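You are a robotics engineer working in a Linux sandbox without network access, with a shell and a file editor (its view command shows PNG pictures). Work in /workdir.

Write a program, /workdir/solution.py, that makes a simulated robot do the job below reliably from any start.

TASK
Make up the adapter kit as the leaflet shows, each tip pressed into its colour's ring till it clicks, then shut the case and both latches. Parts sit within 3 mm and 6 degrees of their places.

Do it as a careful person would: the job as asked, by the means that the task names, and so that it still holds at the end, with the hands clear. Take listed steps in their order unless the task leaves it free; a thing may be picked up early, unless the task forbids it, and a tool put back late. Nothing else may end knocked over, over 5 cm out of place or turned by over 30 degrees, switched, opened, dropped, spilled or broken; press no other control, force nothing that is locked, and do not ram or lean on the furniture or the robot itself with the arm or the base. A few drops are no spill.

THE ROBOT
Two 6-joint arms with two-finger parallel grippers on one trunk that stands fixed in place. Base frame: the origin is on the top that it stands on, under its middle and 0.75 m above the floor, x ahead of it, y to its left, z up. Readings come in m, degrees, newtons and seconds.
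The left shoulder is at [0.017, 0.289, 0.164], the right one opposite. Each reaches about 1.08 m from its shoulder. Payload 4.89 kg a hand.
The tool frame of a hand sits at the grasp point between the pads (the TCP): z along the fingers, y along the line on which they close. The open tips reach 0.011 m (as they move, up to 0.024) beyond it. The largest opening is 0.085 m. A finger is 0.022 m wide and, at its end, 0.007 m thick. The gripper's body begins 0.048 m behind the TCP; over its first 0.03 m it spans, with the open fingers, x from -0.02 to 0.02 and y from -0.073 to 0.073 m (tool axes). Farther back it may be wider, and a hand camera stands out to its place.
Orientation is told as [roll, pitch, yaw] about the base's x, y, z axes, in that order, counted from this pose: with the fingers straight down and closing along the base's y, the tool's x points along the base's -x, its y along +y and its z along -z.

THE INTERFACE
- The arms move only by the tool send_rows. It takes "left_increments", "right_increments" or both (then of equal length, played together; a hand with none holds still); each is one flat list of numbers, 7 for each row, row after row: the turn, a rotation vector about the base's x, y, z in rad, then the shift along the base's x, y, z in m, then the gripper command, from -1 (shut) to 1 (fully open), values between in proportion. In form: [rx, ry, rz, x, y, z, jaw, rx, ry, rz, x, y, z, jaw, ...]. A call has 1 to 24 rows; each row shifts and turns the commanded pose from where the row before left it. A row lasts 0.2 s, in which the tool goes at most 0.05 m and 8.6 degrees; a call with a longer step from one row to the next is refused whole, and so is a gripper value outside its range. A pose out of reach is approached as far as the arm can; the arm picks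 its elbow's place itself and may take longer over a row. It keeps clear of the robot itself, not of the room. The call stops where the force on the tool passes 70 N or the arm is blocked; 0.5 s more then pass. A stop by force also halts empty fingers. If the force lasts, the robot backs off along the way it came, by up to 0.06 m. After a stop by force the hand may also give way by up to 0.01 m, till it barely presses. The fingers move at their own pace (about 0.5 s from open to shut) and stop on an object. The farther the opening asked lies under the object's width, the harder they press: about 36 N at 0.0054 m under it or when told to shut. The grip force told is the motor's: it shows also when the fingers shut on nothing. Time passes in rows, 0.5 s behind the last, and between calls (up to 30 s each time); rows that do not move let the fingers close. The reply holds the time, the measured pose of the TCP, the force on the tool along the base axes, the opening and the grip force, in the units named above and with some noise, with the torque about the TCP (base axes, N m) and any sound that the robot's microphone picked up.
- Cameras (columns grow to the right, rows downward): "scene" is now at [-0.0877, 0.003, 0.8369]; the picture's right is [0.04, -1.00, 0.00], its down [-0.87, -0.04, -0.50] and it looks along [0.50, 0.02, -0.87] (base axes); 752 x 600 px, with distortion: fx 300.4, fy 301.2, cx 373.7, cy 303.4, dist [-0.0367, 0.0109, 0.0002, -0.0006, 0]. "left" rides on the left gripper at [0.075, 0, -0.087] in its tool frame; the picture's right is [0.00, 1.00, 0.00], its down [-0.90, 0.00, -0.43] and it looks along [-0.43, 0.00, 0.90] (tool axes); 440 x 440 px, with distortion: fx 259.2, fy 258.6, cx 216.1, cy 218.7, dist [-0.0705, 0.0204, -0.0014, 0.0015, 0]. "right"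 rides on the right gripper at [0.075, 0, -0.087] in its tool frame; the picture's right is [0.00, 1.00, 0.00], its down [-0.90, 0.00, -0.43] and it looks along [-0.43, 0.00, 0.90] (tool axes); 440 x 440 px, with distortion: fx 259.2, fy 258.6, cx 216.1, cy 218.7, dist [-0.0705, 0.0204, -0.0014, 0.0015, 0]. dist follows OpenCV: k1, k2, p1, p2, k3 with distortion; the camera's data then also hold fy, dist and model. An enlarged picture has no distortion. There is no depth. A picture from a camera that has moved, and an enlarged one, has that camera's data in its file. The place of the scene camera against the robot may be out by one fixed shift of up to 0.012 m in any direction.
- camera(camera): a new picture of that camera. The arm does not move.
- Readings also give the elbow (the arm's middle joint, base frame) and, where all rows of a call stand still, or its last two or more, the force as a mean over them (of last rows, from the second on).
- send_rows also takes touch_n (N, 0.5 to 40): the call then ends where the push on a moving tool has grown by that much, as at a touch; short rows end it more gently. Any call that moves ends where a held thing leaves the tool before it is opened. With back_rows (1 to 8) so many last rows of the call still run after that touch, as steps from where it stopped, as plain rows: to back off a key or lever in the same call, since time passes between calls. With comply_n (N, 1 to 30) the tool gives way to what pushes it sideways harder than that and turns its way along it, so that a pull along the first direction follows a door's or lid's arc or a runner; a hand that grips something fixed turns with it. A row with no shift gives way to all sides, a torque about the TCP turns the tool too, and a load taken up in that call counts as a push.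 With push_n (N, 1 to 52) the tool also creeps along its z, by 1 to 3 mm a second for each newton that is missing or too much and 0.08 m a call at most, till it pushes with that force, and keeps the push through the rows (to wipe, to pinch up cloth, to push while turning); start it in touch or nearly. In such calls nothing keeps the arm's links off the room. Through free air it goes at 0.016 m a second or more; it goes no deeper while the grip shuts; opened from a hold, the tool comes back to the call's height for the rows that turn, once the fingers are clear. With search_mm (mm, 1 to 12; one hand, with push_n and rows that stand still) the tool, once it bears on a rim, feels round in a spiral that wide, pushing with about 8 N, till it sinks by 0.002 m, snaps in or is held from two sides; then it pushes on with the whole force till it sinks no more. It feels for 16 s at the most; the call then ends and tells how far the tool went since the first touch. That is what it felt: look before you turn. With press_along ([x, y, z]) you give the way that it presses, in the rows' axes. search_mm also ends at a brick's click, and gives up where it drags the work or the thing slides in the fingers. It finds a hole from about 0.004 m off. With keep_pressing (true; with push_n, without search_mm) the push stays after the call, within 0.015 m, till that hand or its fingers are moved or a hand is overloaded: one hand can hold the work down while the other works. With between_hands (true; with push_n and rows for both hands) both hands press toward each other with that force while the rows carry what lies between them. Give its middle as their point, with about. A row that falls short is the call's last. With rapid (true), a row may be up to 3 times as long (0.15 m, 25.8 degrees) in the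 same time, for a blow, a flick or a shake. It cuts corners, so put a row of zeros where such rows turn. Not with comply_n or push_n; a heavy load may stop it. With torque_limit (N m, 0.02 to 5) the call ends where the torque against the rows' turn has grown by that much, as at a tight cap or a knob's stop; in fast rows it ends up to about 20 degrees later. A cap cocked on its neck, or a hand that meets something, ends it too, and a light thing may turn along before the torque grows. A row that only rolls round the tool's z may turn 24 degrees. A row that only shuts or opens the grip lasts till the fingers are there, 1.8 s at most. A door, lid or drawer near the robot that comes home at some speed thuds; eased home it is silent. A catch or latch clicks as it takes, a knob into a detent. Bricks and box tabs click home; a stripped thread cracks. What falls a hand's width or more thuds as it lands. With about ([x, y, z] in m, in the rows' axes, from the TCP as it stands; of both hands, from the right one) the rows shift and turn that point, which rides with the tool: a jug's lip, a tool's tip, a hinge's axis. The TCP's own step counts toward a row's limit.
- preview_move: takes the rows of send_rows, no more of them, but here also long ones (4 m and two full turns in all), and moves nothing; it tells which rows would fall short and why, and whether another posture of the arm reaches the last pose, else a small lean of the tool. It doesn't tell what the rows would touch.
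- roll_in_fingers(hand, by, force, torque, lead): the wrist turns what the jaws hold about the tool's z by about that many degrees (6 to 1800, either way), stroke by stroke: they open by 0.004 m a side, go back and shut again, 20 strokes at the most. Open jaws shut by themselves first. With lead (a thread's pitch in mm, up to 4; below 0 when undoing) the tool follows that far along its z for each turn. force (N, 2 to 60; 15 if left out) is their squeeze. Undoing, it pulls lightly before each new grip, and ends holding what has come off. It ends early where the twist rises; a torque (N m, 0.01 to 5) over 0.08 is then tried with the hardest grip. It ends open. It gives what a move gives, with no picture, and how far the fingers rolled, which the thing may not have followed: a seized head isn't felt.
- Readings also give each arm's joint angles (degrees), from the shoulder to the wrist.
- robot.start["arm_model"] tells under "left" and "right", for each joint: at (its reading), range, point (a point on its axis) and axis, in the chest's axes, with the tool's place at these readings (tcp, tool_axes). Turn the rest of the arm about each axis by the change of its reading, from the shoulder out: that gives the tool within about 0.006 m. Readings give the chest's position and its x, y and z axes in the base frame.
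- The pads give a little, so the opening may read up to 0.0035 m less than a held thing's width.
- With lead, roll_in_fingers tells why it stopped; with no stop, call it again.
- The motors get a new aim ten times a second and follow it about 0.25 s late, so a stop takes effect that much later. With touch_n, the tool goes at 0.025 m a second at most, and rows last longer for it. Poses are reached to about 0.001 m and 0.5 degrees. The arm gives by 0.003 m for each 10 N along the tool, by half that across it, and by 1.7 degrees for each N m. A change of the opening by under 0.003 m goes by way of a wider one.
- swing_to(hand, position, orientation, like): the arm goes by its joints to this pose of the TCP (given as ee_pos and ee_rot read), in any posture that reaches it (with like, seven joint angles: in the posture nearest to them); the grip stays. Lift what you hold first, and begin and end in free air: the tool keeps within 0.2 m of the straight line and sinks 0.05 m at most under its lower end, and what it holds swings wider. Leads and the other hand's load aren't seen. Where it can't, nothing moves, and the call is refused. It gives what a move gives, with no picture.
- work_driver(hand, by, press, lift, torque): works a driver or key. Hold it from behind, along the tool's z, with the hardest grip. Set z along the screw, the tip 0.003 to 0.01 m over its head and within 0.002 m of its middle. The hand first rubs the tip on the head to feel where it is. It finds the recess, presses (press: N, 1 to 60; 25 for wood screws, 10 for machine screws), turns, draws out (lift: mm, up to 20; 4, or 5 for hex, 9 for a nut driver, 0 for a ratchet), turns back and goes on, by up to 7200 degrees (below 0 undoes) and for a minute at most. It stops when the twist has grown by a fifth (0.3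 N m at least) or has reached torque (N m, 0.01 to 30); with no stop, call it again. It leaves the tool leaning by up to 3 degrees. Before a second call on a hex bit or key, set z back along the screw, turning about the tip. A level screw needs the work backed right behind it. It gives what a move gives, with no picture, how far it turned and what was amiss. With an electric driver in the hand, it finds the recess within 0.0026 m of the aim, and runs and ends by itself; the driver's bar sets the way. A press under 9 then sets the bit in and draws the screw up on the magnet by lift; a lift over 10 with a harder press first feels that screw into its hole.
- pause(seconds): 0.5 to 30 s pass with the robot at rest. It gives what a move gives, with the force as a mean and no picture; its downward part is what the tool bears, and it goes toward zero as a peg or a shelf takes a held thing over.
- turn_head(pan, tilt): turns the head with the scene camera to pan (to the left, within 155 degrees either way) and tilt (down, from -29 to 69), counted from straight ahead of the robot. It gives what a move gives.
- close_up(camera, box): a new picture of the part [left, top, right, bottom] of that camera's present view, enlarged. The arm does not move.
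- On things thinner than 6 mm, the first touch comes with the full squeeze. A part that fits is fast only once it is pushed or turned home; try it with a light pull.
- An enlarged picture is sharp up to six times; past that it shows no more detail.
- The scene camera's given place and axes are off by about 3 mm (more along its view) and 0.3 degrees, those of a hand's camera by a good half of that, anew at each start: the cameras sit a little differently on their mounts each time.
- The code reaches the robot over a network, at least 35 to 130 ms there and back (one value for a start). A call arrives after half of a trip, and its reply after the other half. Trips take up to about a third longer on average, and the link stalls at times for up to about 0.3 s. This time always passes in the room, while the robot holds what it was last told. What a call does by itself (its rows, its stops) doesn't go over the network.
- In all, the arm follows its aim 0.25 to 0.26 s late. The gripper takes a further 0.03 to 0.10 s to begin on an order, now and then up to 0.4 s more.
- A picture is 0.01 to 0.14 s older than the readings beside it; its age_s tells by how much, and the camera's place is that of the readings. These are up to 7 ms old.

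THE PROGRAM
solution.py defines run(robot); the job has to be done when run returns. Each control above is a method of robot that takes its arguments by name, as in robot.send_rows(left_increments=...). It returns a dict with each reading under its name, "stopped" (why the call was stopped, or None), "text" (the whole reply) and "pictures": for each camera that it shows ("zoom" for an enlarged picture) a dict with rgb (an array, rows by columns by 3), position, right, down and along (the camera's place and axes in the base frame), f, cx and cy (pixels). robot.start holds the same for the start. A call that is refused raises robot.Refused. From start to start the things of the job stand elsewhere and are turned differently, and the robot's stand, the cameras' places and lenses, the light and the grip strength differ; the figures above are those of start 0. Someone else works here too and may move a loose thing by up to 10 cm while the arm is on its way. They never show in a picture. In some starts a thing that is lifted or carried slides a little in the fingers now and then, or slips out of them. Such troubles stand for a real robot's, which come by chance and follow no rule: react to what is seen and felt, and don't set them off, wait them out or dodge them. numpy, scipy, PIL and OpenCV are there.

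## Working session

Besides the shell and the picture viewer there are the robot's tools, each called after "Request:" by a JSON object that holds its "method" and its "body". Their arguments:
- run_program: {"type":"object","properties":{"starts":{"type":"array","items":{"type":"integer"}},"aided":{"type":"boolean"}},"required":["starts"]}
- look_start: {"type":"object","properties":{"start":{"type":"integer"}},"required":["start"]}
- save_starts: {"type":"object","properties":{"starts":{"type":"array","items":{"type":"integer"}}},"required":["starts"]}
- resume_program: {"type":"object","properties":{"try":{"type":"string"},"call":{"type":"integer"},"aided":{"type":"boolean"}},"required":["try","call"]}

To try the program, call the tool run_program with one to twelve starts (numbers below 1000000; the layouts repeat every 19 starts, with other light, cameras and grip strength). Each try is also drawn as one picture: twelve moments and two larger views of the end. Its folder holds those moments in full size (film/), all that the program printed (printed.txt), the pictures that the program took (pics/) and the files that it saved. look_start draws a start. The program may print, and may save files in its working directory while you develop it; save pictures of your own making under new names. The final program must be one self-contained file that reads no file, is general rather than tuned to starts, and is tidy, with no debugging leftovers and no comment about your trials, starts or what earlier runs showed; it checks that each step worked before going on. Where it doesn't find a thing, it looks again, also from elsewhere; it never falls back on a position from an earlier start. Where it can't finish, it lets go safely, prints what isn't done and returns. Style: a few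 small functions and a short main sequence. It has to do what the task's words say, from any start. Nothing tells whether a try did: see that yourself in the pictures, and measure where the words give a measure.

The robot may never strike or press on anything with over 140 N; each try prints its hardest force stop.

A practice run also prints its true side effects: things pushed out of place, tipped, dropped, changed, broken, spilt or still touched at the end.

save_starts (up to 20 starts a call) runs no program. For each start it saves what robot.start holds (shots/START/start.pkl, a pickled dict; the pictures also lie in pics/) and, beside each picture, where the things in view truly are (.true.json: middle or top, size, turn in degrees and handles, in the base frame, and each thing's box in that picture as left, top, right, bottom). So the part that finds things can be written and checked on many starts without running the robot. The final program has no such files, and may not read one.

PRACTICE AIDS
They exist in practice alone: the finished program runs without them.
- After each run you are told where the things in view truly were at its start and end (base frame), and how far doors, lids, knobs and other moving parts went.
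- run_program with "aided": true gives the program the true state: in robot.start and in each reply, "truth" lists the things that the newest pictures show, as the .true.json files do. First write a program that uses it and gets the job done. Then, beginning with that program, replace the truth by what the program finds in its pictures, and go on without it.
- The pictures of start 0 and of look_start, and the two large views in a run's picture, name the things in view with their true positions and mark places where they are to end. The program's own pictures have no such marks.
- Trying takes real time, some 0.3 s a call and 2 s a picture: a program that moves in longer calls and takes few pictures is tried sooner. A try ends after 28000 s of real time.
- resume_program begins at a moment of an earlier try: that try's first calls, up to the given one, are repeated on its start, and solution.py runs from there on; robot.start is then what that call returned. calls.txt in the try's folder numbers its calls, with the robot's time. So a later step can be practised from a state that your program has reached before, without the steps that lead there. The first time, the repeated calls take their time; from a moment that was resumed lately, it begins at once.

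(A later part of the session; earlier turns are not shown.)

Request:
{"method": "run_program", "body": {"starts": [9,21,22,36,37,0,1,11], "aided": true}}

```text
start 9: the program ran to its end; ended at 1044 s after 425 calls; force stops 0; side effects: none; picture: runs/033_start9/film.png
truly, at the start (base frame, m): kit case middle [0.275, 0.067, 0.011], turned 165.0 degrees; white power brick middle [0.425, 0.309, 0.019], turned -88.0 degrees; tied white lead middle [0.356, 0.304, 0.016], turned -91.0 degrees; black car plug middle [0.27, 0.336, 0.016], turned 93.0 degrees; slant pin mains head middle [0.451, -0.211, 0.028], turned -69.0 degrees; round pin mains head middle [0.383, -0.178, 0.041], turned -90.0 degrees; flat pin mains head middle [0.307, -0.409, 0.018], turned 131.0 degrees; three pin mains head middle [0.395, -0.391, 0.021], turned -154.0 degrees; white barrel tip middle [0.454, -0.375, 0.006], turned 179.0 degrees; yellow barrel tip middle [0.43, -0.443, 0.017], turned -159.0 degrees; orange barrel tip middle [0.425, -0.106, 0.017], turned 118.0 degrees; red barrel tip middle [0.465, -0.054, 0.017], turned 119.0 degrees; purple barrel tip middle [0.21, -0.22, 0.017], turned -146.0 degrees; blue barrel tip middle [0.201, -0.19, 0.017], turned -77.0 degrees; teal barrel tip middle [0.205, -0.27, 0.017], turned -123.0 degrees; green barrel tip middle [0.395, -0.11, 0.006], turned 176.0 degrees
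truly, at the end (base frame, m): kit case middle [0.274, 0.067, 0.011], turned 166.0 degrees; white power brick middle [0.326, -0.005, 0.023], turned 165.0 degrees; slant pin mains head middle [0.239, 0.085, 0.027], turned 165.0 degrees; round pin mains head middle [0.384, 0.049, 0.033], turned 166.0 degrees; white barrel tip middle [0.403, 0.097, 0.026], turned 120.0 degrees; orange barrel tip middle [0.353, 0.11, 0.026], turned 108.0 degrees; red barrel tip middle [0.327, 0.116, 0.026], turned 109.0 degrees; teal barrel tip middle [0.227, 0.142, 0.026], turned 139.0 degrees; green barrel tip middle [0.395, -0.11, 0.006], turned 176.0 degrees; black barrel tip middle [0.176, 0.155, 0.026], turned -94.0 degrees
the fingers did not get hold of the car plug
there is no way to get at: green
there is no way to get at: green
there is no way to get at: green
there is no way to get at: green
real 1853 cpu 486 calls 425 troubles 1

start 21: the program ran to its end; ended at 789 s after 402 calls; force stops 0; side effects: none; picture: runs/033_start21/film.png
truly, at the start (base frame, m): kit case middle [0.341, 0.066, 0.011], turned -94.0 degrees; white power brick middle [0.398, 0.32, 0.019], turned -88.0 degrees; tied white lead middle [0.327, 0.347, 0.016], turned -104.0 degrees; black car plug middle [0.258, 0.345, 0.016], turned -124.0 degrees; slant pin mains head middle [0.453, -0.178, 0.027], turned -67.0 degrees; round pin mains head middle [0.306, -0.138, 0.041], turned 25.0 degrees; flat pin mains head middle [0.239, -0.206, 0.034], turned 116.0 degrees; three pin mains head middle [0.205, -0.379, 0.021], turned 87.0 degrees; white barrel tip middle [0.425, -0.442, 0.006], turned 126.0 degrees; yellow barrel tip middle [0.304, -0.413, 0.017], turned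 -174.0 degrees; red barrel tip middle [0.456, -0.308, 0.017], turned 112.0 degrees; pink barrel tip middle [0.21, -0.334, 0.017], turned -137.0 degrees; purple barrel tip middle [0.444, -0.27, 0.017], turned -15.0 degrees; blue barrel tip middle [0.26, -0.453, 0.017], turned -107.0 degrees; teal barrel tip middle [0.45, -0.227, 0.017], turned -2.0 degrees; green barrel tip middle [0.357, -0.118, 0.017], turned -31.0 degrees
truly, at the end (base frame, m): kit case middle [0.341, 0.066, 0.011], turned -95.0 degrees; white power brick middle [0.402, 0.129, 0.023], turned 86.0 degrees; slant pin mains head middle [0.328, 0.029, 0.027], turned -95.0 degrees; round pin mains head middle [0.341, 0.177, 0.033], turned -95.0 degrees; flat pin mains head middle [0.332, 0.078, 0.026], turned 85.0 degrees; three pin mains head middle [0.337, 0.127, 0.029], turned -95.0 degrees; red barrel tip middle [0.283, 0.11, 0.026], turned -135.0 degrees; pink barrel tip middle [0.281, 0.084, 0.026], turned 39.0 degrees; purple barrel tip middle [0.279, 0.058, 0.026], turned 71.0 degrees; blue barrel tip middle [0.277, 0.032, 0.026], turned -128.0 degrees; teal barrel tip middle [0.275, 0.006, 0.026], turned -92.0 degrees; green barrel tip middle [0.273, -0.02, 0.026], turned -34.0 degrees
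real 1264 cpu 75 calls 402 troubles 0

start 22: the program ran to its end; ended at 930 s after 442 calls; force stops 0; side effects: none; picture: runs/033_start22/film.png
truly, at the start (base frame, m): kit case middle [0.367, 0.067, 0.011], turned 85.0 degrees; white power brick middle [0.416, 0.36, 0.019], turned -96.0 degrees; tied white lead middle [0.347, 0.364, 0.016], turned -99.0 degrees; black car plug middle [0.257, 0.339, 0.016], turned 87.0 degrees; slant pin mains head middle [0.416, -0.242, 0.035], turned 2.0 degrees; round pin mains head middle [0.428, -0.415, 0.025], turned -65.0 degrees; flat pin mains head middle [0.199, -0.228, 0.026], turned 34.0 degrees; three pin mains head middle [0.403, -0.138, 0.037], turned 164.0 degrees; white barrel tip middle [0.205, -0.284, 0.006], turned -82.0 degrees; yellow barrel tip middle [0.46, -0.278, 0.017], turned -162.0 degrees; red barrel tip middle [0.214, -0.115, 0.017], turned 126.0 degrees; pink barrel tip middle [0.314, -0.416, 0.017], turned 122.0 degrees; purple barrel tip middle [0.309, -0.29, 0.023], turned 40.0 degrees; blue barrel tip middle [0.32, -0.467, 0.017], turned -56.0 degrees; green barrel tip middle [0.383, -0.385, 0.017], turned -56.0 degrees; black barrel tip middle [0.339, -0.377, 0.017], turned 69.0 degrees
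truly, at the end (base frame, m): kit case middle [0.368, 0.066, 0.011], turned 85.0 degrees; slant pin mains head middle [0.381, 0.104, 0.027], turned 86.0 degrees; flat pin mains head middle [0.376, 0.055, 0.026], turned 86.0 degrees; three pin mains head middle [0.373, 0.005, 0.029], turned 85.0 degrees; yellow barrel tip middle [0.421, -0.029, 0.026], turned 141.0 degrees; red barrel tip middle [0.426, 0.022, 0.026], turned 75.0 degrees; pink barrel tip middle [0.428, 0.048, 0.026], turned -175.0 degrees; purple barrel tip middle [0.43, 0.074, 0.026], turned 9.0 degrees; blue barrel tip middle [0.432, 0.1, 0.026], turned 64.0 degrees
the fingers did not get hold of the lead
real 1507 cpu 136 calls 442 troubles 1

start 36: the program ran to its end; ended at 704 s after 374 calls; force stops 0; side effects: none; picture: runs/033_start36/film.png
truly, at the start (base frame, m): kit case middle [0.355, 0.05, 0.011], turned -90.0 degrees; white power brick middle [0.401, 0.369, 0.019], turned -74.0 degrees; tied white lead middle [0.298, 0.338, 0.016], turned 61.0 degrees; slant pin mains head middle [0.451, -0.146, 0.028], turned 37.0 degrees; round pin mains head middle [0.414, -0.298, 0.041], turned 137.0 degrees; flat pin mains head middle [0.25, -0.395, 0.018], turned -73.0 degrees; three pin mains head middle [0.331, -0.239, 0.037], turned -95.0 degrees; white barrel tip middle [0.255, -0.213, 0.023], turned -143.0 degrees; yellow barrel tip middle [0.45, -0.354, 0.017], turned -95.0 degrees; orange barrel tip middle [0.363, -0.464, 0.017], turned -55.0 degrees; red barrel tip middle [0.308, -0.383, 0.017], turned 123.0 degrees; purple barrel tip middle [0.356, -0.115, 0.017], turned -7.0 degrees; blue barrel tip middle [0.224, 0.023, 0.017], turned -155.0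 degrees; teal barrel tip middle [0.206, -0.176, 0.017], turned -70.0 degrees; green barrel tip middle [0.486, -0.317, 0.017], turned 156.0 degrees; black barrel tip middle [0.246, -0.116, 0.017], turned 104.0 degrees
truly, at the end (base frame, m): kit case middle [0.356, 0.052, 0.011], turned -89.0 degrees; white power brick middle [0.41, 0.121, 0.023], turned -89.0 degrees; slant pin mains head middle [0.346, 0.014, 0.027], turned -89.0 degrees; round pin mains head middle [0.345, 0.163, 0.033], turned 91.0 degrees; flat pin mains head middle [0.346, 0.064, 0.026], turned -89.0 degrees; pink barrel tip middle [0.294, 0.065, 0.026], turned 159.0 degrees; purple barrel tip middle [0.294, 0.039, 0.026], turned -21.0 degrees; blue barrel tip middle [0.295, 0.013, 0.026], turned 158.0 degrees; teal barrel tip middle [0.295, -0.013, 0.026], turned 171.0 degrees; green barrel tip middle [0.295, -0.039, 0.026], turned 94.0 degrees
real 1230 cpu 72 calls 374 troubles 0

start 37: the program ran to its end; ended at 783 s after 405 calls; force stops 0; side effects: none; picture: runs/033_start37/film.png
truly, at the start (base frame, m): kit case middle [0.355, 0.1, 0.011], turned -90.0 degrees; white power brick middle [0.43, 0.402, 0.019], turned -78.0 degrees; black car plug middle [0.281, 0.356, 0.016], turned -88.0 degrees; slant pin mains head middle [0.458, -0.214, 0.024], turned -90.0 degrees; round pin mains head middle [0.296, -0.195, 0.041], turned -60.0 degrees; three pin mains head middle [0.351, -0.29, 0.037], turned 80.0 degrees; yellow barrel tip middle [0.388, -0.068, 0.017], turned -46.0 degrees; orange barrel tip middle [0.311, -0.078, 0.017], turned 0.0 degrees; red barrel tip middle [0.374, -0.342, 0.017], turned 123.0 degrees; pink barrel tip middle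 [0.341, -0.064, 0.006], turned -3.0 degrees; purple barrel tip middle [0.227, -0.037, 0.017], turned -24.0 degrees; blue barrel tip middle [0.215, -0.227, 0.017], turned -83.0 degrees; teal barrel tip middle [0.208, -0.16, 0.006], turned 79.0 degrees; green barrel tip middle [0.328, -0.369, 0.017], turned 109.0 degrees; black barrel tip middle [0.2, -0.098, 0.017], turned 128.0 degrees; kit case lid middle [0.521, 0.1, 0.109], turned to 108.0 degrees (shut 0.0, open 108.0)
truly, at the end (base frame, m): kit case middle [0.355, 0.1, 0.011], turned -90.0 degrees; slant pin mains head middle [0.344, 0.06, 0.027], turned -90.0 degrees; flat pin mains head middle [0.345, 0.11, 0.026], turned -90.0 degrees; yellow barrel tip middle [0.293, 0.191, 0.026], turned -39.0 degrees; red barrel tip middle [0.293, 0.139, 0.026], turned -174.0 degrees; pink barrel tip middle [0.293, 0.113, 0.026], turned -18.0 degrees; purple barrel tip middle [0.293, 0.087, 0.026], turned 21.0 degrees; blue barrel tip middle [0.293, 0.061, 0.026], turned 12.0 degrees
truly, parts that move: kit case lid turns from 0 (shut) to 108 (open) degrees: 108 at the start, 108 to 108 on the way, 108 at the end; right orange latch turns from 0 (shut) to 80 (open) degrees: 80 at the start, 80 to 80 on the way, 80 at the end; left orange latch turns from 0 (shut) to 80 (open) degrees: 80 at the start, 80 to 80 on the way, 80 at the end
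real 1315 cpu 99 calls 405 troubles 0

start 0: the program ran to its end; ended at 1569 s after 741 calls; force stops 0; side effects: none; picture: runs/033_start0/film.png
truly, at the start (base frame, m): kit case middle [0.31, 0.126, 0.011], turned -92.0 degrees; white power brick middle [0.346, 0.375, 0.019], turned -89.0 degrees; tied white lead middle [0.277, 0.371, 0.016], turned -92.0 degrees; slant pin mains head middle [0.161, 0.124, 0.019], turned 11.0 degrees; flat pin mains head middle [0.198, -0.065, 0.025], turned -91.0 degrees; three pin mains head middle [0.351, -0.313, 0.037], turned 65.0 degrees; white barrel tip middle [0.381, -0.402, 0.006], turned 62.0 degrees; yellow barrel tip middle [0.154, 0.025, 0.017], turned -30.0 degrees; red barrel tip middle [0.398, -0.195, 0.017], turned -25.0 degrees; pink barrel tip middle [0.158, -0.177, 0.017], turned -16.0 degrees; purple barrel tip middle [0.26, -0.2, 0.023], turned -90.0 degrees; blue barrel tip middle [0.398, -0.074, 0.017], turned -140.0 degrees; teal barrel tip middle [0.306, -0.325, 0.017], turned 171.0 degrees; green barrel tip middle [0.409, -0.333, 0.017], turned -110.0 degrees; black barrel tip middle [0.149, 0.056, 0.006], turned 99.0 degrees; kit case lid middle [0.476, 0.121, 0.109], turned to 108.0 degrees (shut 0.0, open 108.0)
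truly, at the end (base frame, m): kit case middle [0.31, 0.125, 0.011], turned -91.0 degrees; flat pin mains head middle [0.3, 0.137, 0.026], turned -91.0 degrees; three pin mains head middle [0.302, 0.186, 0.029], turned -91.0 degrees; red barrel tip middle [0.25, 0.166, 0.026], turned 73.0 degrees; pink barrel tip middle [0.249, 0.14, 0.026], turned 162.0 degrees; purple barrel tip middle [0.248, 0.114, 0.026], turned -41.0 degrees; blue barrel tip middle [0.247, 0.088, 0.026], turned -52.0 degrees
truly, parts that move: kit case lid turns from 0 (shut) to 108 (open) degrees: 108 at the start, -0 to 108 on the way, -0 at the end; right orange latch turns from 0 (shut) to 80 (open) degrees: 80 at the start, 0.2 to 80 on the way, 0.2 at the end; left orange latch turns from 0 (shut) to 80 (open) degrees: 80 at the start, 0.2 to 80 on the way, 0.2 at the end
the lead has slipped out of the fingers
the EU has slipped out of the fingers
the EU has slipped out of the fingers
the US has slipped out of the fingers
the fingers did not get hold of the AU
the AU has slipped out of the fingers
the car plug has slipped out of the fingers
the yellow has slipped out of the fingers
the white has slipped out of the fingers
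the green has slipped out of the fingers
the purple has slipped out of the fingers
the black has slipped out of the fingers
real 2300 cpu 359 calls 741 troubles 23

start 1: the program crashed; ended at 3354 s after 1148 calls; force stops 0; side effects: none; picture: runs/033_start1/film.png
truly, at the start (base frame, m): kit case middle [0.307, 0.122, 0.011], turned -87.0 degrees; white power brick middle [0.349, 0.355, 0.019], turned -102.0 degrees; tied white lead middle [0.277, 0.371, 0.016], turned -92.0 degrees; slant pin mains head middle [0.405, -0.146, 0.025], turned 90.0 degrees; round pin mains head middle [0.314, -0.099, 0.041], turned -30.0 degrees; flat pin mains head middle [0.341, -0.364, 0.018], turned 118.0 degrees; three pin mains head middle [0.31, -0.246, 0.037], turned 113.0 degrees; white barrel tip middle [0.171, -0.074, 0.006], turned -68.0 degrees; yellow barrel tip middle [0.281, -0.331, 0.017], turned -90.0 degrees; orange barrel tip middle [0.409, -0.199, 0.017], turned -98.0 degrees; red barrel tip middle [0.401, -0.242, 0.017], turned -56.0 degrees; pink barrel tip middle [0.407, -0.353, 0.017], turned 134.0 degrees; purple barrel tip middle [0.156, -0.236, 0.006], turned -88.0 degrees; blue barrel tip middle [0.153, 0.128, 0.017], turned -7.0 degrees; teal barrel tip middle [0.399, -0.103, 0.017], turned 11.0 degrees; green barrel tip middle [0.159, -0.12, 0.017], turned 126.0 degrees
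truly, at the end (base frame, m): kit case middle [0.307, 0.122, 0.011], turned -87.0 degrees; white power brick middle [0.359, 0.192, 0.023], turned -87.0 degrees; tied white lead middle [0.366, 0.055, 0.02], turned -87.0 degrees; black car plug middle [0.302, 0.022, 0.02], turned -88.0 degrees; slant pin mains head middle [0.299, 0.083, 0.027], turned -87.0 degrees; flat pin mains head middle [0.298, 0.132, 0.026], turned 93.0 degrees; three pin mains head middle [0.362, 0.065, 0.053], turned -21.0 degrees; white barrel tip middle [0.217, -0.163, 0.022], turned 48.0 degrees; yellow barrel tip middle [0.241, 0.21, 0.026], turned -85.0 degrees; orange barrel tip middle [0.243, 0.184, 0.026], turned -24.0 degrees; red barrel tip middle [0.244, 0.158, 0.026], turned 56.0 degrees; pink barrel tip middle [0.245, 0.132, 0.026], turned 147.0 degrees; purple barrel tip middle [0.156, -0.236, 0.006], turned -88.0 degrees; blue barrel tip middle [0.153, 0.128, 0.017], turned -7.0 degrees; teal barrel tip middle [0.399, -0.103, 0.017], turned 11.0 degrees; green barrel tip middle [0.159, -0.12, 0.017], turned 126.0 degrees
the lead has slipped out of the fingers
the brick has slipped out of the fingers
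the UK has slipped out of the fingers
not to be seen: UK
not to be seen: UK
not to be seen: UK
not to be seen: UK
the US has shifted in the fingers
the AU has slipped out of the fingers
real 4951 cpu 1383 calls 1148 troubles 14
Traceback (most recent call last):
  File "solution.py", line 1939, in run
    try: _run(R)
         ~~~~^^^
  File "solution.py", line 1810, in run
    pack(world, names)
    ~~~~^^^^^^^^^^^^^^
  File "solution.py", line 1924, in g
    try: r=f(*a,**k)
           ~^^^^^^^^
  File "solution.py", line 1886, in pack
    try: return _pack2(world,names)
                ~~~~~~^^^^^^^^^^^^^
  File "solution.py", line 1668, in pack
    move_part(world, todo)
    ~~~~~~~~~^^^^^^^^^^^^^
  File "solution.py", line 1653, in move_part
    (seat_part if seats else set_down)(world, plan.arm, name, plan.put)
    ~~~~~~~~~~~~~~~~~~~~~~~~~~~~~~~~~~^^^^^^^^^^^^^^^^^^^^^^^^^^^^^^^^^
  File "solution.py", line 1924, in g
    try: r=f(*a,**k)
           ~^^^^^^^^
  File "solution.py", line 1567, in set_down
    let_go(world, arm, way.opening)
    ~~~~~~^^^^^^^^^^^^^^^^^^^^^^^^^
  File "solution.py", line 1558, in let_go
    world.parts[arm.held.name], arm.held = arm.pose @ arm.held.pose, None
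                                                      ^^^^^^^^^^^^^
AttributeError: 'NoneType' object has no attribute 'pose'

start 11: the program crashed; ended at 1393 s after 607 calls; force stops 0; side effects: kit tip orange is still touched; picture: runs/033_start11/film.png
truly, at the start (base frame, m): kit case middle [0.323, 0.059, 0.011], turned -96.0 degrees; white power brick middle [0.39, 0.334, 0.019], turned -106.0 degrees; tied white lead middle [0.323, 0.35, 0.016], turned -109.0 degrees; black car plug middle [0.245, 0.333, 0.016], turned 171.0 degrees; slant pin mains head middle [0.327, -0.268, 0.035], turned -111.0 degrees; round pin mains head middle [0.416, -0.181, 0.041], turned -139.0 degrees; flat pin mains head middle [0.377, -0.331, 0.034], turned -175.0 degrees; three pin mains head middle [0.244, -0.261, 0.037], turned -142.0 degrees; white barrel tip middle [0.215, -0.211, 0.006], turned 174.0 degrees; yellow barrel tip middle [0.444, -0.389, 0.017], turned 28.0 degrees; orange barrel tip middle [0.295, -0.119, 0.017], turned 78.0 degrees; red barrel tip middle [0.26, -0.383, 0.017], turned -87.0 degrees; pink barrel tip middle [0.225, -0.122, 0.017], turned 165.0 degrees; purple barrel tip middle [0.354, -0.402, 0.017], turned -46.0 degrees; blue barrel tip middle [0.451, -0.327, 0.006], turned 73.0 degrees; green barrel tip middle [0.347, -0.11, 0.006], turned 7.0 degrees
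truly, at the end (base frame, m): kit case middle [0.322, 0.059, 0.011], turned -96.0 degrees; white power brick middle [0.384, 0.12, 0.023], turned -97.0 degrees; tied white lead middle [0.369, -0.017, 0.02], turned 84.0 degrees; black car plug middle [0.302, -0.039, 0.02], turned -96.0 degrees; slant pin mains head middle [0.308, 0.022, 0.027], turned -96.0 degrees; round pin mains head middle [0.326, 0.17, 0.033], turned -96.0 degrees; flat pin mains head middle [0.313, 0.072, 0.026], turned -97.0 degrees; three pin mains head middle [0.319, 0.12, 0.029], turned -96.0 degrees; white barrel tip middle [0.215, -0.211, 0.006], turned 174.0 degrees; yellow barrel tip middle [0.352, 0.111, 0.025], turned -9.0 degrees; orange barrel tip middle [0.345, -0.241, 0.022], turned 180.0 degrees; red barrel tip middle [0.266, 0.105, 0.026], turned -152.0 degrees; pink barrel tip middle [0.263, 0.079, 0.026], turned -56.0 degrees; purple barrel tip middle [0.354, -0.402, 0.017], turned -46.0 degrees; blue barrel tip middle [0.451, -0.327, 0.006], turned 73.0 degrees; teal barrel tip middle [0.199, -0.347, 0.006], turned -97.0 degrees
the lead has slipped out of the fingers
the brick has slipped out of the fingers
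the UK has shifted in the fingers
the EU has slipped out of the fingers
the AU has slipped out of the fingers
the AU has moved
the car plug has slipped out of the fingers
the pink has slipped out of the fingers
the red has slipped out of the fingers
the orange has moved
the yellow has slipped out of the fingers
the red has moved
real 2190 cpu 442 calls 607 troubles 21
Traceback (most recent call last):
  File "solution.py", line 1939, in run
    try: _run(R)
         ~~~~^^^
  File "solution.py", line 1810, in run
    pack(world, names)
    ~~~~^^^^^^^^^^^^^^
  File "solution.py", line 1924, in g
    try: r=f(*a,**k)
           ~^^^^^^^^
  File "solution.py", line 1886, in pack
    try: return _pack2(world,names)
                ~~~~~~^^^^^^^^^^^^^
  File "solution.py", line 1668, in pack
    move_part(world, todo)
    ~~~~~~~~~^^^^^^^^^^^^^
  File "solution.py", line 1653, in move_part
    (seat_part if seats else set_down)(world, plan.arm, name, plan.put)
    ~~~~~~~~~~~~~~~~~~~~~~~~~~~~~~~~~~^^^^^^^^^^^^^^^^^^^^^^^^^^^^^^^^^
  File "solution.py", line 1924, in g
    try: r=f(*a,**k)
           ~^^^^^^^^
  File "solution.py", line 1567, in set_down
    let_go(world, arm, way.opening)
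    ~~~~~~^^^^^^^^^^^^^^^^^^^^^^^^^
  File "solution.py", line 1558, in let_go
    world.parts[arm.held.name], arm.held = arm.pose @ arm.held.pose, None
                                                      ^^^^^^^^^^^^^
AttributeError: 'NoneType' object has no attribute 'pose'
```

```bash
cd /workdir/runs; for s in 37 21 22 36; do echo == $s; tail -n 22 $(find 033_start$s -name log.txt) | cut -c1-200; done
```

```text
== 37
 378  731 in_hand (right,purple,_) -> None 
 380  736     send_rows {'touch_n': 10} stopped: stopped in row 16 (right hand): the force on the tool changed by as much as was asked ['heard: snap']
 380  736     play r 16 {'touch_n': 10} False miss [0.2, -0.6, 3.4] F [0.0, -0.1, 0.9] open 0.0127
 380  736 lower (right,[292.8 86.7 45.0 y-90 t180],10) -> 0.0 
 380  736 press_in (right,purple,[292.8 86.7 45.0 y-90 t180]) -> True 
 383  738     fit shows purple [0.2, -0.4, 0.4] [-1.3, -0.0, 0.0] [0.65] truth-belief [0.2, 0.5, 0.7] tilt 0/0 yaw 21.0/90
 383  738     rate purple 0.54
 383  738 seat_part (_,right,purple,_) -> None 
 383  738 pack (_,..) -> None 12s
 386  746     play r 11 {'touch_n': 3} True miss [-2.1, 0.3, 1.4] F [-0.5, 0.4, 0.6] open 0.0
 386  746 lower (right,[586.3 99.2 194.2 y180 t180],3) -> 0.001 
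 389  754     play r 13 {'touch_n': 8} True miss [-0.7, 0.1, 3.1] F [-0.7, -0.6, 5.0] open 0.0
 389  754 lower (right,[292.8 99.5 87.7 y180 t180],8) -> 0.0 
 390  755 swing_lid (_,0) -> True 
 393  761     play r 11 {'touch_n': 3} True miss [1.1, -0.2, -1.3] F [-0.2, -0.1, -0.8] open 0.0
 393  761 lower (right,[209.9 179.6 27.5 y180 t180],3) -> -0.001 
 395  765     send_rows {} stopped: None ['heard: click']
 397  767 shut_latch (_,-80) -> True 
 400  773     play r 11 {'touch_n': 3} True miss [-1.1, 0.2, -0.2] F [0.0, -0.3, 0.1] open 0.0
 400  773 lower (right,[209.7 19.6 27.5 y180 t180],3) -> -0.0 
 402  777     send_rows {} stopped: None ['heard: click']
 404  779 shut_latch (_,80) -> True 
== 21
 376  732     send_rows {'touch_n': 10} stopped: None ['heard: snap']
 376  732     play r 16 {'touch_n': 10} True miss [-0.0, -0.1, 3.1] F [-1.9, 0.7, 6.4] open 0.0124
 376  732 lower (right,[279.1 60.0 47.4 y-95 t170],10) -> 0.0 
 376  732 press_in (right,purple,[279.1 60.0 47.4 y-95 t170]) -> True 
 379  734     fit shows purple [0.2, -0.2, 0.4] [-0.4, -0.1, -0.0] [0.7] truth-belief [0.0, -0.3, 0.7] tilt 1/0 yaw 71.0/85
 379  734     rate purple 0.56
 379  734 seat_part (_,right,purple,_) -> None 
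 379  734 pack (_,..) -> None 9s
 383  746     play l 11 {'touch_n': 3} True miss [0.1, 0.2, -0.2] F [0.6, 0.3, 0.7] open 0.0
 383  746 lower (left,[572.5 47.1 194.2 y175 t180],3) -> -0.0 
 386  754     send_rows {'touch_n': 8} stopped: stopped in row 13 (left hand): the force on the tool changed by as much as was asked []
 386  754     play l 13 {'touch_n': 8} False miss [0.4, -0.6, 3.2] F [-1.2, 1.1, 0.6] open 0.0
 386  754 lower (left,[280.1 71.3 87.7 y175 t180],8) -> 0.0 
 387  756 swing_lid (_,0) -> True 
 390  762     play l 11 {'touch_n': 3} True miss [-0.1, 0.1, 0.4] F [0.5, 0.0, -0.2] open 0.0
 390  762 lower (left,[203.9 157.8 27.5 y175 t180],3) -> 0.0 
 392  766     send_rows {} stopped: None ['heard: click']
 394  768 shut_latch (_,-80) -> True 
 397  778     play l 11 {'touch_n': 3} True miss [-0.0, -0.2, -0.3] F [-0.1, 0.8, 0.1] open 0.0
 397  778 lower (left,[190.7 -1.6 27.5 y-5 t180],3) -> -0.0 
 399  782     send_rows {} stopped: None ['heard: click']
 401  784 shut_latch (_,80) -> True 
== 22
 416  875     send_rows {'touch_n': 10} stopped: stopped in row 16 (left hand): the force on the tool changed by as much as was asked ['heard: snap']
 416  875     play l 16 {'touch_n': 10} False miss [0.3, -1.0, 4.2] F [0.1, 0.6, 0.7] open 0.0123
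 416  875 lower (left,[429.4 73.5 49.5 y85 t180],10) -> 0.001 
 416  875 press_in (left,purple,[429.4 73.5 49.5 y85 t180]) -> True 
 419  878     fit shows purple [0.4, 0.2, 1.5] [1.5, -0.3, -0.0] [0.66] truth-belief [0.6, 0.4, 0.7] tilt 1/0 yaw 9.0/-95
 419  878     rate purple 0.54
 419  878 seat_part (_,left,purple,_) -> None 
 419  878 pack (_,..) -> None 12s
 422  886     play l 11 {'touch_n': 3} True miss [-0.5, -1.0, -0.5] F [-0.1, 0.1, -0.5] open 0.0
 422  886 lower (left,[135.9 84.6 194.2 y-5 t180],3) -> -0.001 
 425  894     send_rows {'touch_n': 8} stopped: stopped in row 13 (left hand): the force on the tool changed by as much as was asked []
 425  894     play l 13 {'touch_n': 8} False miss [0.1, 0.3, 3.0] F [-0.3, -0.4, 1.4] open 0.0
 425  894 lower (left,[428.4 60.6 87.7 y-5 t180],8) -> -0.0 
 426  895 swing_lid (_,0) -> True 
 429  901     play l 11 {'touch_n': 3} True miss [0.4, 1.3, -0.4] F [0.0, 1.2, 0.5] open 0.0
 429  901 lower (left,[504.6 -25.9 27.5 y-5 t180],3) -> -0.0 
 431  905     send_rows {} stopped: None ['heard: click']
 433  907 shut_latch (_,-80) -> True 
 437  920     play l 11 {'touch_n': 3} True miss [0.2, 0.6, 0.4] F [-0.2, 0.3, -0.1] open 0.0
 437  920 lower (left,[517.7 133.6 27.5 y175 t180],3) -> 0.0 
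 439  924     send_rows {} stopped: None ['heard: click']
 441  926 shut_latch (_,80) -> True 
== 36
 346  654     send_rows {'touch_n': 10} stopped: None ['heard: snap']
 346  654     play l 16 {'touch_n': 10} True miss [0.4, 0.1, 4.1] F [-1.6, -1.5, 4.4] open 0.0125
 346  654 lower (left,[292.6 40.3 48.6 y90 t180],10) -> 0.001 
 346  654 press_in (left,purple,[292.6 40.3 48.6 y90 t180]) -> True 
 349  657     fit shows purple [0.7, 0.2, 1.3] [1.1, 0.2, -0.0] [0.64] truth-belief [0.4, 0.2, 0.7] tilt 0/0 yaw -21.0/-90
 349  657     rate purple 0.53
 349  657 seat_part (_,left,purple,_) -> None 
 349  657 pack (_,..) -> None 11s
 352  665     play l 11 {'touch_n': 3} True miss [-0.8, -0.4, -0.0] F [0.1, -0.2, -0.1] open 0.0
 352  665 lower (left,[586.0 54.2 194.2 y-180 t180],3) -> -0.0 
 355  672     send_rows {'touch_n': 8} stopped: stopped in row 13 (left hand): the force on the tool changed by as much as was asked []
 355  672     play l 13 {'touch_n': 8} False miss [-0.1, 0.3, 3.2] F [0.2, 0.0, 1.1] open 0.0
 355  672 lower (left,[292.5 51.8 87.7 y-180 t180],8) -> 0.0 
 356  674 swing_lid (_,0) -> True 
 359  679     play l 11 {'touch_n': 3} True miss [0.2, 0.0, -0.0] F [0.0, -0.2, -0.4] open 0.0
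 359  679 lower (left,[208.8 131.1 27.5 y-180 t180],3) -> -0.0 
 362  684     send_rows {} stopped: None ['heard: click']
 364  686 shut_latch (_,-80) -> True 
 367  692     play l 11 {'touch_n': 3} True miss [0.2, 0.2, -0.4] F [-0.7, -0.8, 0.2] open 0.0
 367  692 lower (left,[210.1 -28.9 27.5 y-180 t180],3) -> -0.0 
 371  698     send_rows {} stopped: None ['heard: click']
 373  700 shut_latch (_,80) -> True 
```

View /workdir/runs/033_start37/film.png

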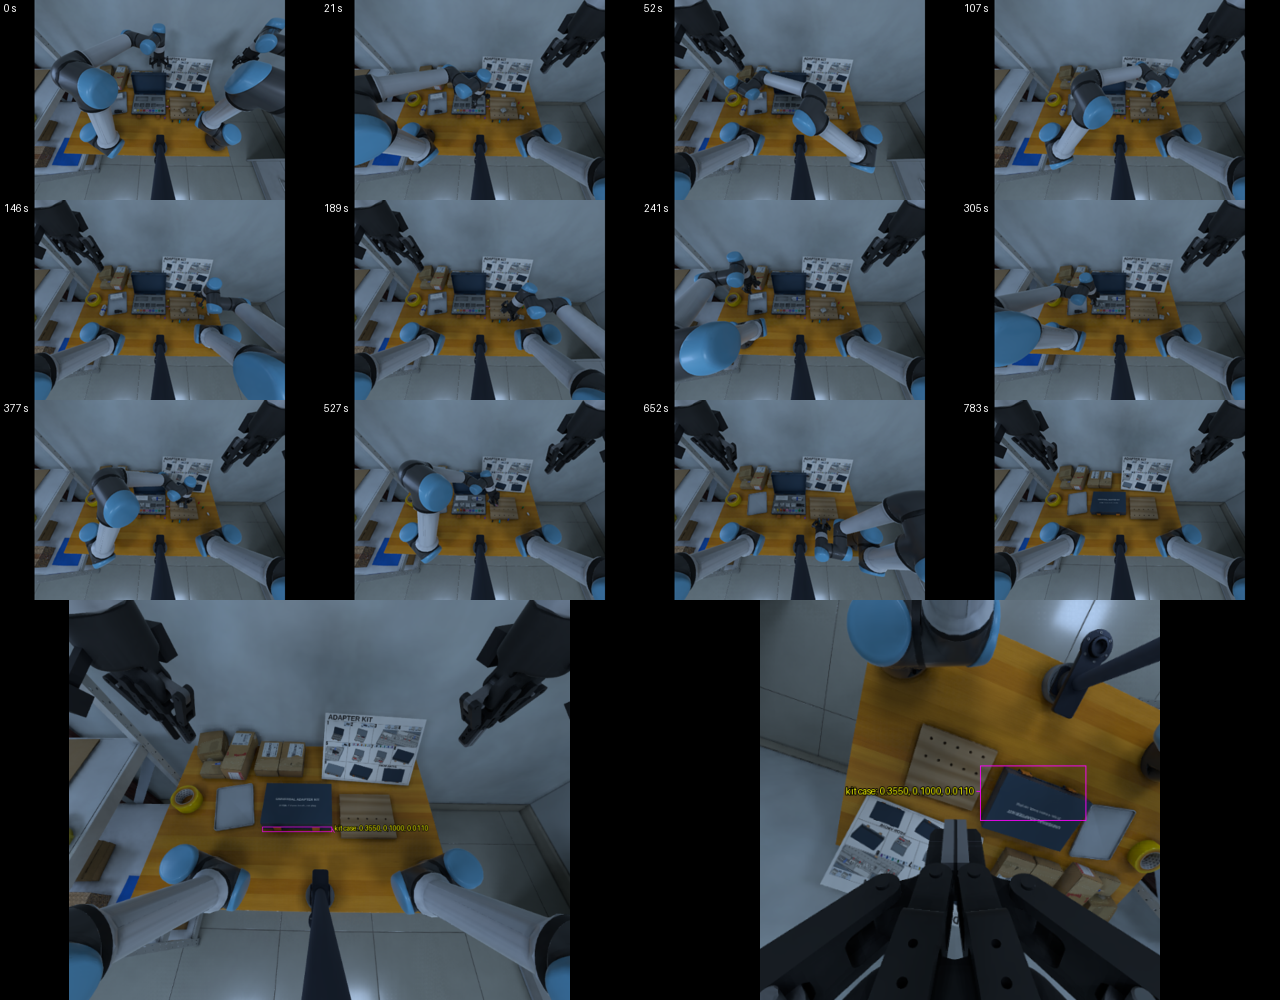

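```bash
cd /workdir/runs; grep -n -E "TROUBLE|GIVEUP|tip_lid|push_case|swing_lid|next_move|look_over" $(find 033_start9 -name log.txt) | cut -c1-190 | tail -60
```

```text
1:  11    7 look_over (_) -> None 3s
59: 120  267 next_move (_,(lead,brick)) -> (lead,Plan(left 0.6+0.8+1.5 p0 w33 o47),True) 
79: 135  295 next_move (_,(brick)) -> (brick,Plan(left 0.4+0.7+2.0 p0 w46 o60),True) 
98: 148  317 next_move (_,(UK,EU)) -> (UK,Plan(right 1.2+1.0+1.6 p0 w38 o52),True) 
116: 163  348 next_move (_,(EU)) -> (EU,Plan(left 3.4+1.7+2.1 p30 w34 o48),True) 
135: 177  379 next_move (_,(US,AU)) -> (US,Plan(left 1.1+0.8+1.6 p0 w34 o48),True) 
155: 191  405 next_move (_,(AU)) -> (AU,Plan(right 1.8+1.8+1.4 p30 w38 o52),False) 4s
170: 208  443 next_move (_,(AU)) -> (AU,Plan(left 3.1+1.1+1.7 p20 w34 o48),True) 
189: 223  479 next_move (_,(car plug)) -> (car plug,Plan(right 1.2+0.8+1.8 p0 w23 o37),True) 
197: 234  502 take (_,car plug,Plan(right 1.2+0.8+1.8 p0 w23 o37)) TROUBLE the fingers did not get hold of the car plug
199: 234  502 next_move (_,(car plug)) -> (car plug,Plan(right 1.3+1.1+2.0 p20 w23 o37),True) 
218: 247  523 next_move (_,..) -> (pink,Plan(left 0.9+1.3+0.9 p0 w12 o17),True) 
236: 262  556 next_move (_,(red,orange,yellow,white)) -> (red,Plan(left 0.7+1.0+2.4 p20 w12 o26),True) 
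254: 275  576 next_move (_,(orange,yellow,white)) -> (orange,Plan(left 1.7+1.8+1.0 p0 w12 o20),True) 5s
272: 288  600 next_move (_,(yellow,white)) -> (yellow,Plan(right 0.6+0.6+2.3 p0 w12 o26),True) 
291: 303  631 next_move (_,(white)) -> (white,Plan(right 5.0+4.5+1.2 p60 w12 o20),False) 15s
292: 303  631 tip_lid (_,(white),_) -> False 
307: 322  687 next_move (_,(white)) -> (white,Plan(right 5.9+3.3+1.7 p30 w12 o26),True) 
328: 338  724 next_move (_,..) -> (teal,Plan(left 0.7+0.9+2.0 p10 w12 o20),True) 35s
348: 352  782 next_move (_,(black,green,blue,purple)) -> (blue,Plan(left 0.8+1.9+1.1 p0 w12 o17),True) 37s
368: 367  844 next_move (_,(black,green,purple)) -> (purple,Plan(left 0.9+1.3+1.2 p0 w12 o26),True) 33s
391: 380  898 next_move (_,(black,green)) -> (None,None,False) 88s
398: 386  940 swing_lid (_,88) -> True 
401: 390  945 tip_lid (_,(black,green),_) -> True 15s
403: 390  945 next_move (_,(black,green)) -> (black,Plan(right 0.7+1.1+2.3 p20 w12 o26),True) 
423: 403  970 next_move (_,(green)) -> (None,None,False) 16s
425: 403  970 tip_lid (_,(green),_) -> False 6s
429: 403  970 push_case (_,_) -> False 22s
433: 403  970 next_move (_,(green)) -> (None,None,False) 16s
435: 403  970 tip_lid (_,(green),_) -> False 6s
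439: 403  970 push_case (_,_) -> False 20s
443: 403  970 next_move (_,(green)) -> (None,None,False) 15s
445: 403  970 tip_lid (_,(green),_) -> False 5s
449: 403  970 push_case (_,_) -> False 20s
453: 403  970 next_move (_,(green)) -> (None,None,False) 16s
455: 403  970 tip_lid (_,(green),_) -> False 5s
459: 403  970 push_case (_,_) -> False 21s
460: 403  970 GIVEUP ['green']
466: 410 1016 swing_lid (_,0) -> True 
```

```bash
cd /workdir/runs; grep -E "TROUBLE|GIVEUP|DROP|inspect|find_again|survey|found|swing_lid|shut_latch|look_over" $(find 033_start0 -name log.txt) | cut -c1-150 | awk '$1>100' | grep -v -E "^ *[0-9]+ +[0-9]+ (carry|survey)" | head -120
```

```text
 101  228     found blue 0.63 truth-belief [-0.1, 0.9, 0.5] tilt 0/0 yaw -140.0/-1
 101  228 inspect (_,blue,[402.2 -73.3 19.0 y150 t0]) -> (0.633,blue,[398.1 -74.9 21.5 y-1 t0],..) 
 105  235     found purple 0.58 truth-belief [0.8, 0.1, -0.2] tilt 0/4 yaw -90.0/-55
 105  235 inspect (_,purple,[264.1 -202.5 19.0 y150 t0]) -> (0.579,purple,[259.5 -200.3 28.2 y-55 t4],..) 
 115  257 DROP lead [362.5 54.7 34.2 y-91 t0]
 119  265 seat_part (_,right,lead,_) TROUBLE the lead has slipped out of the fingers
 126  269 look_over (_) -> None 4s
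 134  289     found lead 0.55 truth-belief [0.4, 0.1, -0.3] tilt 0/0 yaw -91.0/89
 134  289 inspect (_,lead,[362.6 54.0 20.3 y89 t0]) -> (0.549,lead,[362.6 53.9 20.3 y89 t0],..) 
 134  289     found lead 0.55 truth-belief [0.4, 0.1, -0.3] tilt 0/0 yaw -91.0/89
 134  289 inspect (_,lead,[362.5 54.8 25.0 y0 t0]) -> (0.549,lead,[362.6 53.9 20.3 y89 t0],..) 3s
 134  289 find_again (_,(lead,brick)) -> None 8s
 170  364 DROP EU [294.3 -269.4 86.4 y-23 t12]
 172  368 set_down (_,left,EU,_) TROUBLE the EU has slipped out of the fingers
 179  372 look_over (_) -> None 3s
 187  395     found EU 0.84 truth-belief [0.6, 0.0, 0.8] tilt 0/0 yaw -7.0/-6
 187  395 inspect (_,EU,[308.5 -251.8 26.2 y-6 t0]) -> (0.837,EU,[308.4 -252.0 26.2 y-6 t0],..) 3s
 187  395     found EU 0.84 truth-belief [0.6, 0.0, 0.8] tilt 0/0 yaw -7.0/-6
 187  395 inspect (_,EU,[313.3 -239.3 25.0 y0 t0]) -> (0.837,EU,[308.4 -252.0 26.2 y-6 t0],..) 10s
 187  395 find_again (_,(EU)) -> None 14s
 196  418 seat_part (_,left,EU,_) TROUBLE the EU has slipped out of the fingers
 203  421 look_over (_) -> None 3s
 207  434 inspect (_,EU,[339.3 -202.1 25.0 y0 t0]) -> None 6s
 211  446     found EU 0.8 truth-belief [0.5, -0.0, 0.8] tilt 0/0 yaw -26.0/154
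 211  446 inspect (_,EU,[320.0 -291.3 19.0 y0 t0]) -> (0.804,EU,[315.5 -290.0 26.2 y154 t0],..) 3s
 211  446 find_again (_,(EU)) -> None 14s
 231  489 DROP US [269.9 24.1 68.7 y90 t16]
 233  492 seat_part (_,left,US,_) TROUBLE the US has slipped out of the fingers
 240  496 look_over (_) -> None 3s
 246  518 inspect (_,US,[283.5 65.5 25.0 y0 t0]) -> None 21s
 250  534     found US 0.83 truth-belief [0.5, 0.3, -0.0] tilt 0/0 yaw -81.0/100
 250  534 inspect (_,US,[228.0 -59.3 19.0 y0 t0]) -> (0.834,US,[229.5 -59.3 10.2 y100 t0],..) 
 250  534 find_again (_,(US,AU)) -> None 27s
 274  573 inspect (_,AU,[160.9 123.4 10.2 y11 t0]) -> None 
 274  573 take (_,AU,Plan(left 1.1+0.7+1.5 p0 w34 o48)) TROUBLE the fingers did not get hold of the AU
 281  579 look_over (_) -> None 3s
 289  602     found AU 0.73 truth-belief [0.3, 0.3, 0.6] tilt 0/0 yaw 11.0/11
 289  602 inspect (_,AU,[95.8 121.6 10.2 y11 t0]) -> (0.728,AU,[95.7 121.7 10.2 y11 t0],..) 
 289  602     found AU 0.73 truth-belief [0.3, 0.3, 0.6] tilt 0/0 yaw 11.0/11
 289  602 inspect (_,AU,[160.9 123.4 25.0 y0 t0]) -> (0.728,AU,[95.7 121.7 10.2 y11 t0],..) 8s
 289  602 find_again (_,(AU)) -> None 12s
 295  614 DROP AU [161.7 98.5 78.0 y-26 t0]
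 297  619 seat_part (_,left,AU,_) TROUBLE the AU has slipped out of the fingers
 304  623 look_over (_) -> None 3s
 312  643     found AU 0.81 truth-belief [-0.6, 1.0, 0.6] tilt 0/0 yaw -13.0/-13
 312  643 inspect (_,AU,[135.5 106.0 10.2 y-12 t0]) -> (0.81,AU,[135.6 106.0 10.2 y-13 t0],..) 
 312  643     found AU 0.81 truth-belief [-0.6, 1.0, 0.6] tilt 0/0 yaw -13.0/-13
 312  643 inspect (_,AU,[175.8 95.2 25.0 y0 t0]) -> (0.81,AU,[135.6 106.0 10.2 y-13 t0],..) 7s
 312  643 find_again (_,(AU)) -> None 11s
 335  685 DROP car plug [296.9 26.5 33.7 y-91 t0]
 338  691 seat_part (_,left,car plug,_) TROUBLE the car plug has slipped out of the fingers
 345  695 look_over (_) -> None 4s
 353  713     found car plug 0.66 truth-belief [0.5, 2.0, 0.2] tilt 0/0 yaw -91.0/-91
 353  713 inspect (_,car plug,[298.0 25.0 19.8 y-91 t0]) -> (0.662,car plug,[297.5 23.8 19.8 y-91 t0],..) 
 353  713     found car plug 0.66 truth-belief [0.5, 2.0, 0.2] tilt 0/0 yaw -91.0/-91
 353  713 inspect (_,car plug,[297.0 29.6 25.0 y0 t0]) -> (0.662,car plug,[297.5 23.8 19.8 y-91 t0],..) 4s
 353  713 find_again (_,(car plug)) -> None 8s
 416  834 DROP yellow [228.5 134.0 89.9 y124 t4]
 418  838 seat_part (_,left,yellow,_) TROUBLE the yellow has slipped out of the fingers
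 425  842 look_over (_) -> None 4s
 431  858 inspect (_,yellow,[233.3 153.1 25.0 y0 t0]) -> None 7s
 435  866     found yellow 0.69 truth-belief [-0.5, 0.5, 0.0] tilt 90/90 yaw -179.0/-179
 435  866 inspect (_,yellow,[191.7 90.2 19.0 y90 t0]) -> (0.686,yellow,[196.4 91.5 6.0 y-179 t90],..) 
 435  866 find_again (_,(yellow,white)) -> None 13s
 452  911     found white 0.64 truth-belief [0.3, 0.5, 0.1] tilt 90/90 yaw -135.0/45
 452  911 inspect (_,white,[337.7 -140.3 21.7 y-45 t90]) -> (0.644,white,[334.2 -144.0 21.9 y45 t90],..) 
 458  933 DROP white [255.4 182.6 108.3 y161 t14]
 460  938 seat_part (_,right,white,_) TROUBLE the white has slipped out of the fingers
 467  943 look_over (_) -> None 3s
 481  986 inspect (_,white,[288.2 223.2 41.1 y101 t10]) -> None 19s
 481  986 inspect (_,white,[267.7 210.4 25.0 y0 t0]) -> None 23s
 485  998     found white 0.65 truth-belief [-0.1, 0.4, 0.1] tilt 90/90 yaw -126.0/54
 485  998 inspect (_,white,[160.5 200.2 19.0 y150 t0]) -> (0.653,white,[164.1 202.5 5.9 y54 t90],..) 
 485  998 find_again (_,(yellow,white)) -> None 28s
 501 1040     found white 0.65 truth-belief [0.1, 0.2, 0.0] tilt 90/90 yaw -135.0/-134
 501 1040 inspect (_,white,[337.0 -140.2 21.8 y135 t90]) -> (0.652,white,[336.3 -140.7 22.0 y-134 t90],..) 
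 530 1132     found yellow 0.62 truth-belief [-0.1, -0.0, 0.1] tilt 90/90 yaw -99.0/81
 530 1132 inspect (_,yellow,[337.5 -139.8 22.0 y85 t90]) -> (0.622,yellow,[344.1 -138.1 21.9 y81 t90],..) 
 553 1185 seat_part (_,right,green,_) TROUBLE the green has slipped out of the fingers
 560 1189 look_over (_) -> None 3s
 564 1200 inspect (_,green,[396.2 -178.4 25.0 y0 t0]) -> None 
 568 1212     found green 0.73 truth-belief [0.0, -0.1, 0.5] tilt 0/0 yaw -111.0/141
 568 1212 inspect (_,green,[413.4 -311.8 19.0 y150 t0]) -> (0.73,green,[410.0 -310.9 21.5 y141 t0],..) 
 568 1212 find_again (_,..) -> None 8s
 614 1309 DROP purple [283.9 -36.1 113.7 y-68 t2]
 616 1312 seat_part (_,left,purple,_) TROUBLE the purple has slipped out of the fingers
 623 1316 look_over (_) -> None 3s
 631 1338     found purple 0.65 truth-belief [0.3, 0.6, 0.1] tilt 90/90 yaw 160.0/-20
 631 1338 inspect (_,purple,[308.7 -54.9 5.9 y-20 t90]) -> (0.65,purple,[309.0 -55.3 5.9 y-20 t90],..) 
 631 1338     found purple 0.65 truth-belief [0.3, 0.6, 0.1] tilt 90/90 yaw 160.0/-20
 631 1338 inspect (_,purple,[280.2 4.2 25.0 y0 t0]) -> (0.65,purple,[309.0 -55.3 5.9 y-20 t90],..) 6s
 631 1338 find_again (_,(black,purple)) -> None 10s
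 638 1359 DROP black [213.7 -54.8 84.9 y-127 t90]
 641 1367 set_down (_,right,black,_) TROUBLE the black has slipped out of the fingers
 648 1370 look_over (_) -> None 4s
 656 1390     found black 0.73 truth-belief [0.2, 0.7, 0.0] tilt 90/90 yaw 26.0/-154
 656 1390 inspect (_,black,[201.4 -31.3 6.0 y-153 t90]) -> (0.733,black,[201.6 -31.2 6.0 y-154 t90],..) 
 656 1390     found black 0.73 truth-belief [0.2, 0.7, 0.0] tilt 90/90 yaw 26.0/-154
 656 1390 inspect (_,black,[216.3 -64.7 25.0 y0 t0]) -> (0.733,black,[201.6 -31.2 6.0 y-154 t90],..) 4s
 656 1390 find_again (_,(black,purple)) -> None 9s
 671 1423     found black 0.71 truth-belief [0.2, 0.7, 0.0] tilt 90/90 yaw -90.0/176
 671 1423 inspect (_,black,[233.5 -140.2 21.6 y-45 t90]) -> (0.712,black,[232.8 -140.7 22.0 y176 t90],..) 
 702 1486     found purple 0.62 truth-belief [0.1, 0.2, 0.1] tilt 90/90 yaw 45.0/-135
 702 1486 inspect (_,purple,[298.1 -140.1 21.8 y135 t90]) -> (0.622,purple,[297.4 -141.7 21.9 y-135 t90],..) 
 723 1533 swing_lid (_,0) -> True 
 732 1552 shut_latch (_,-80) -> True 
 740 1564 shut_latch (_,80) -> True 
```

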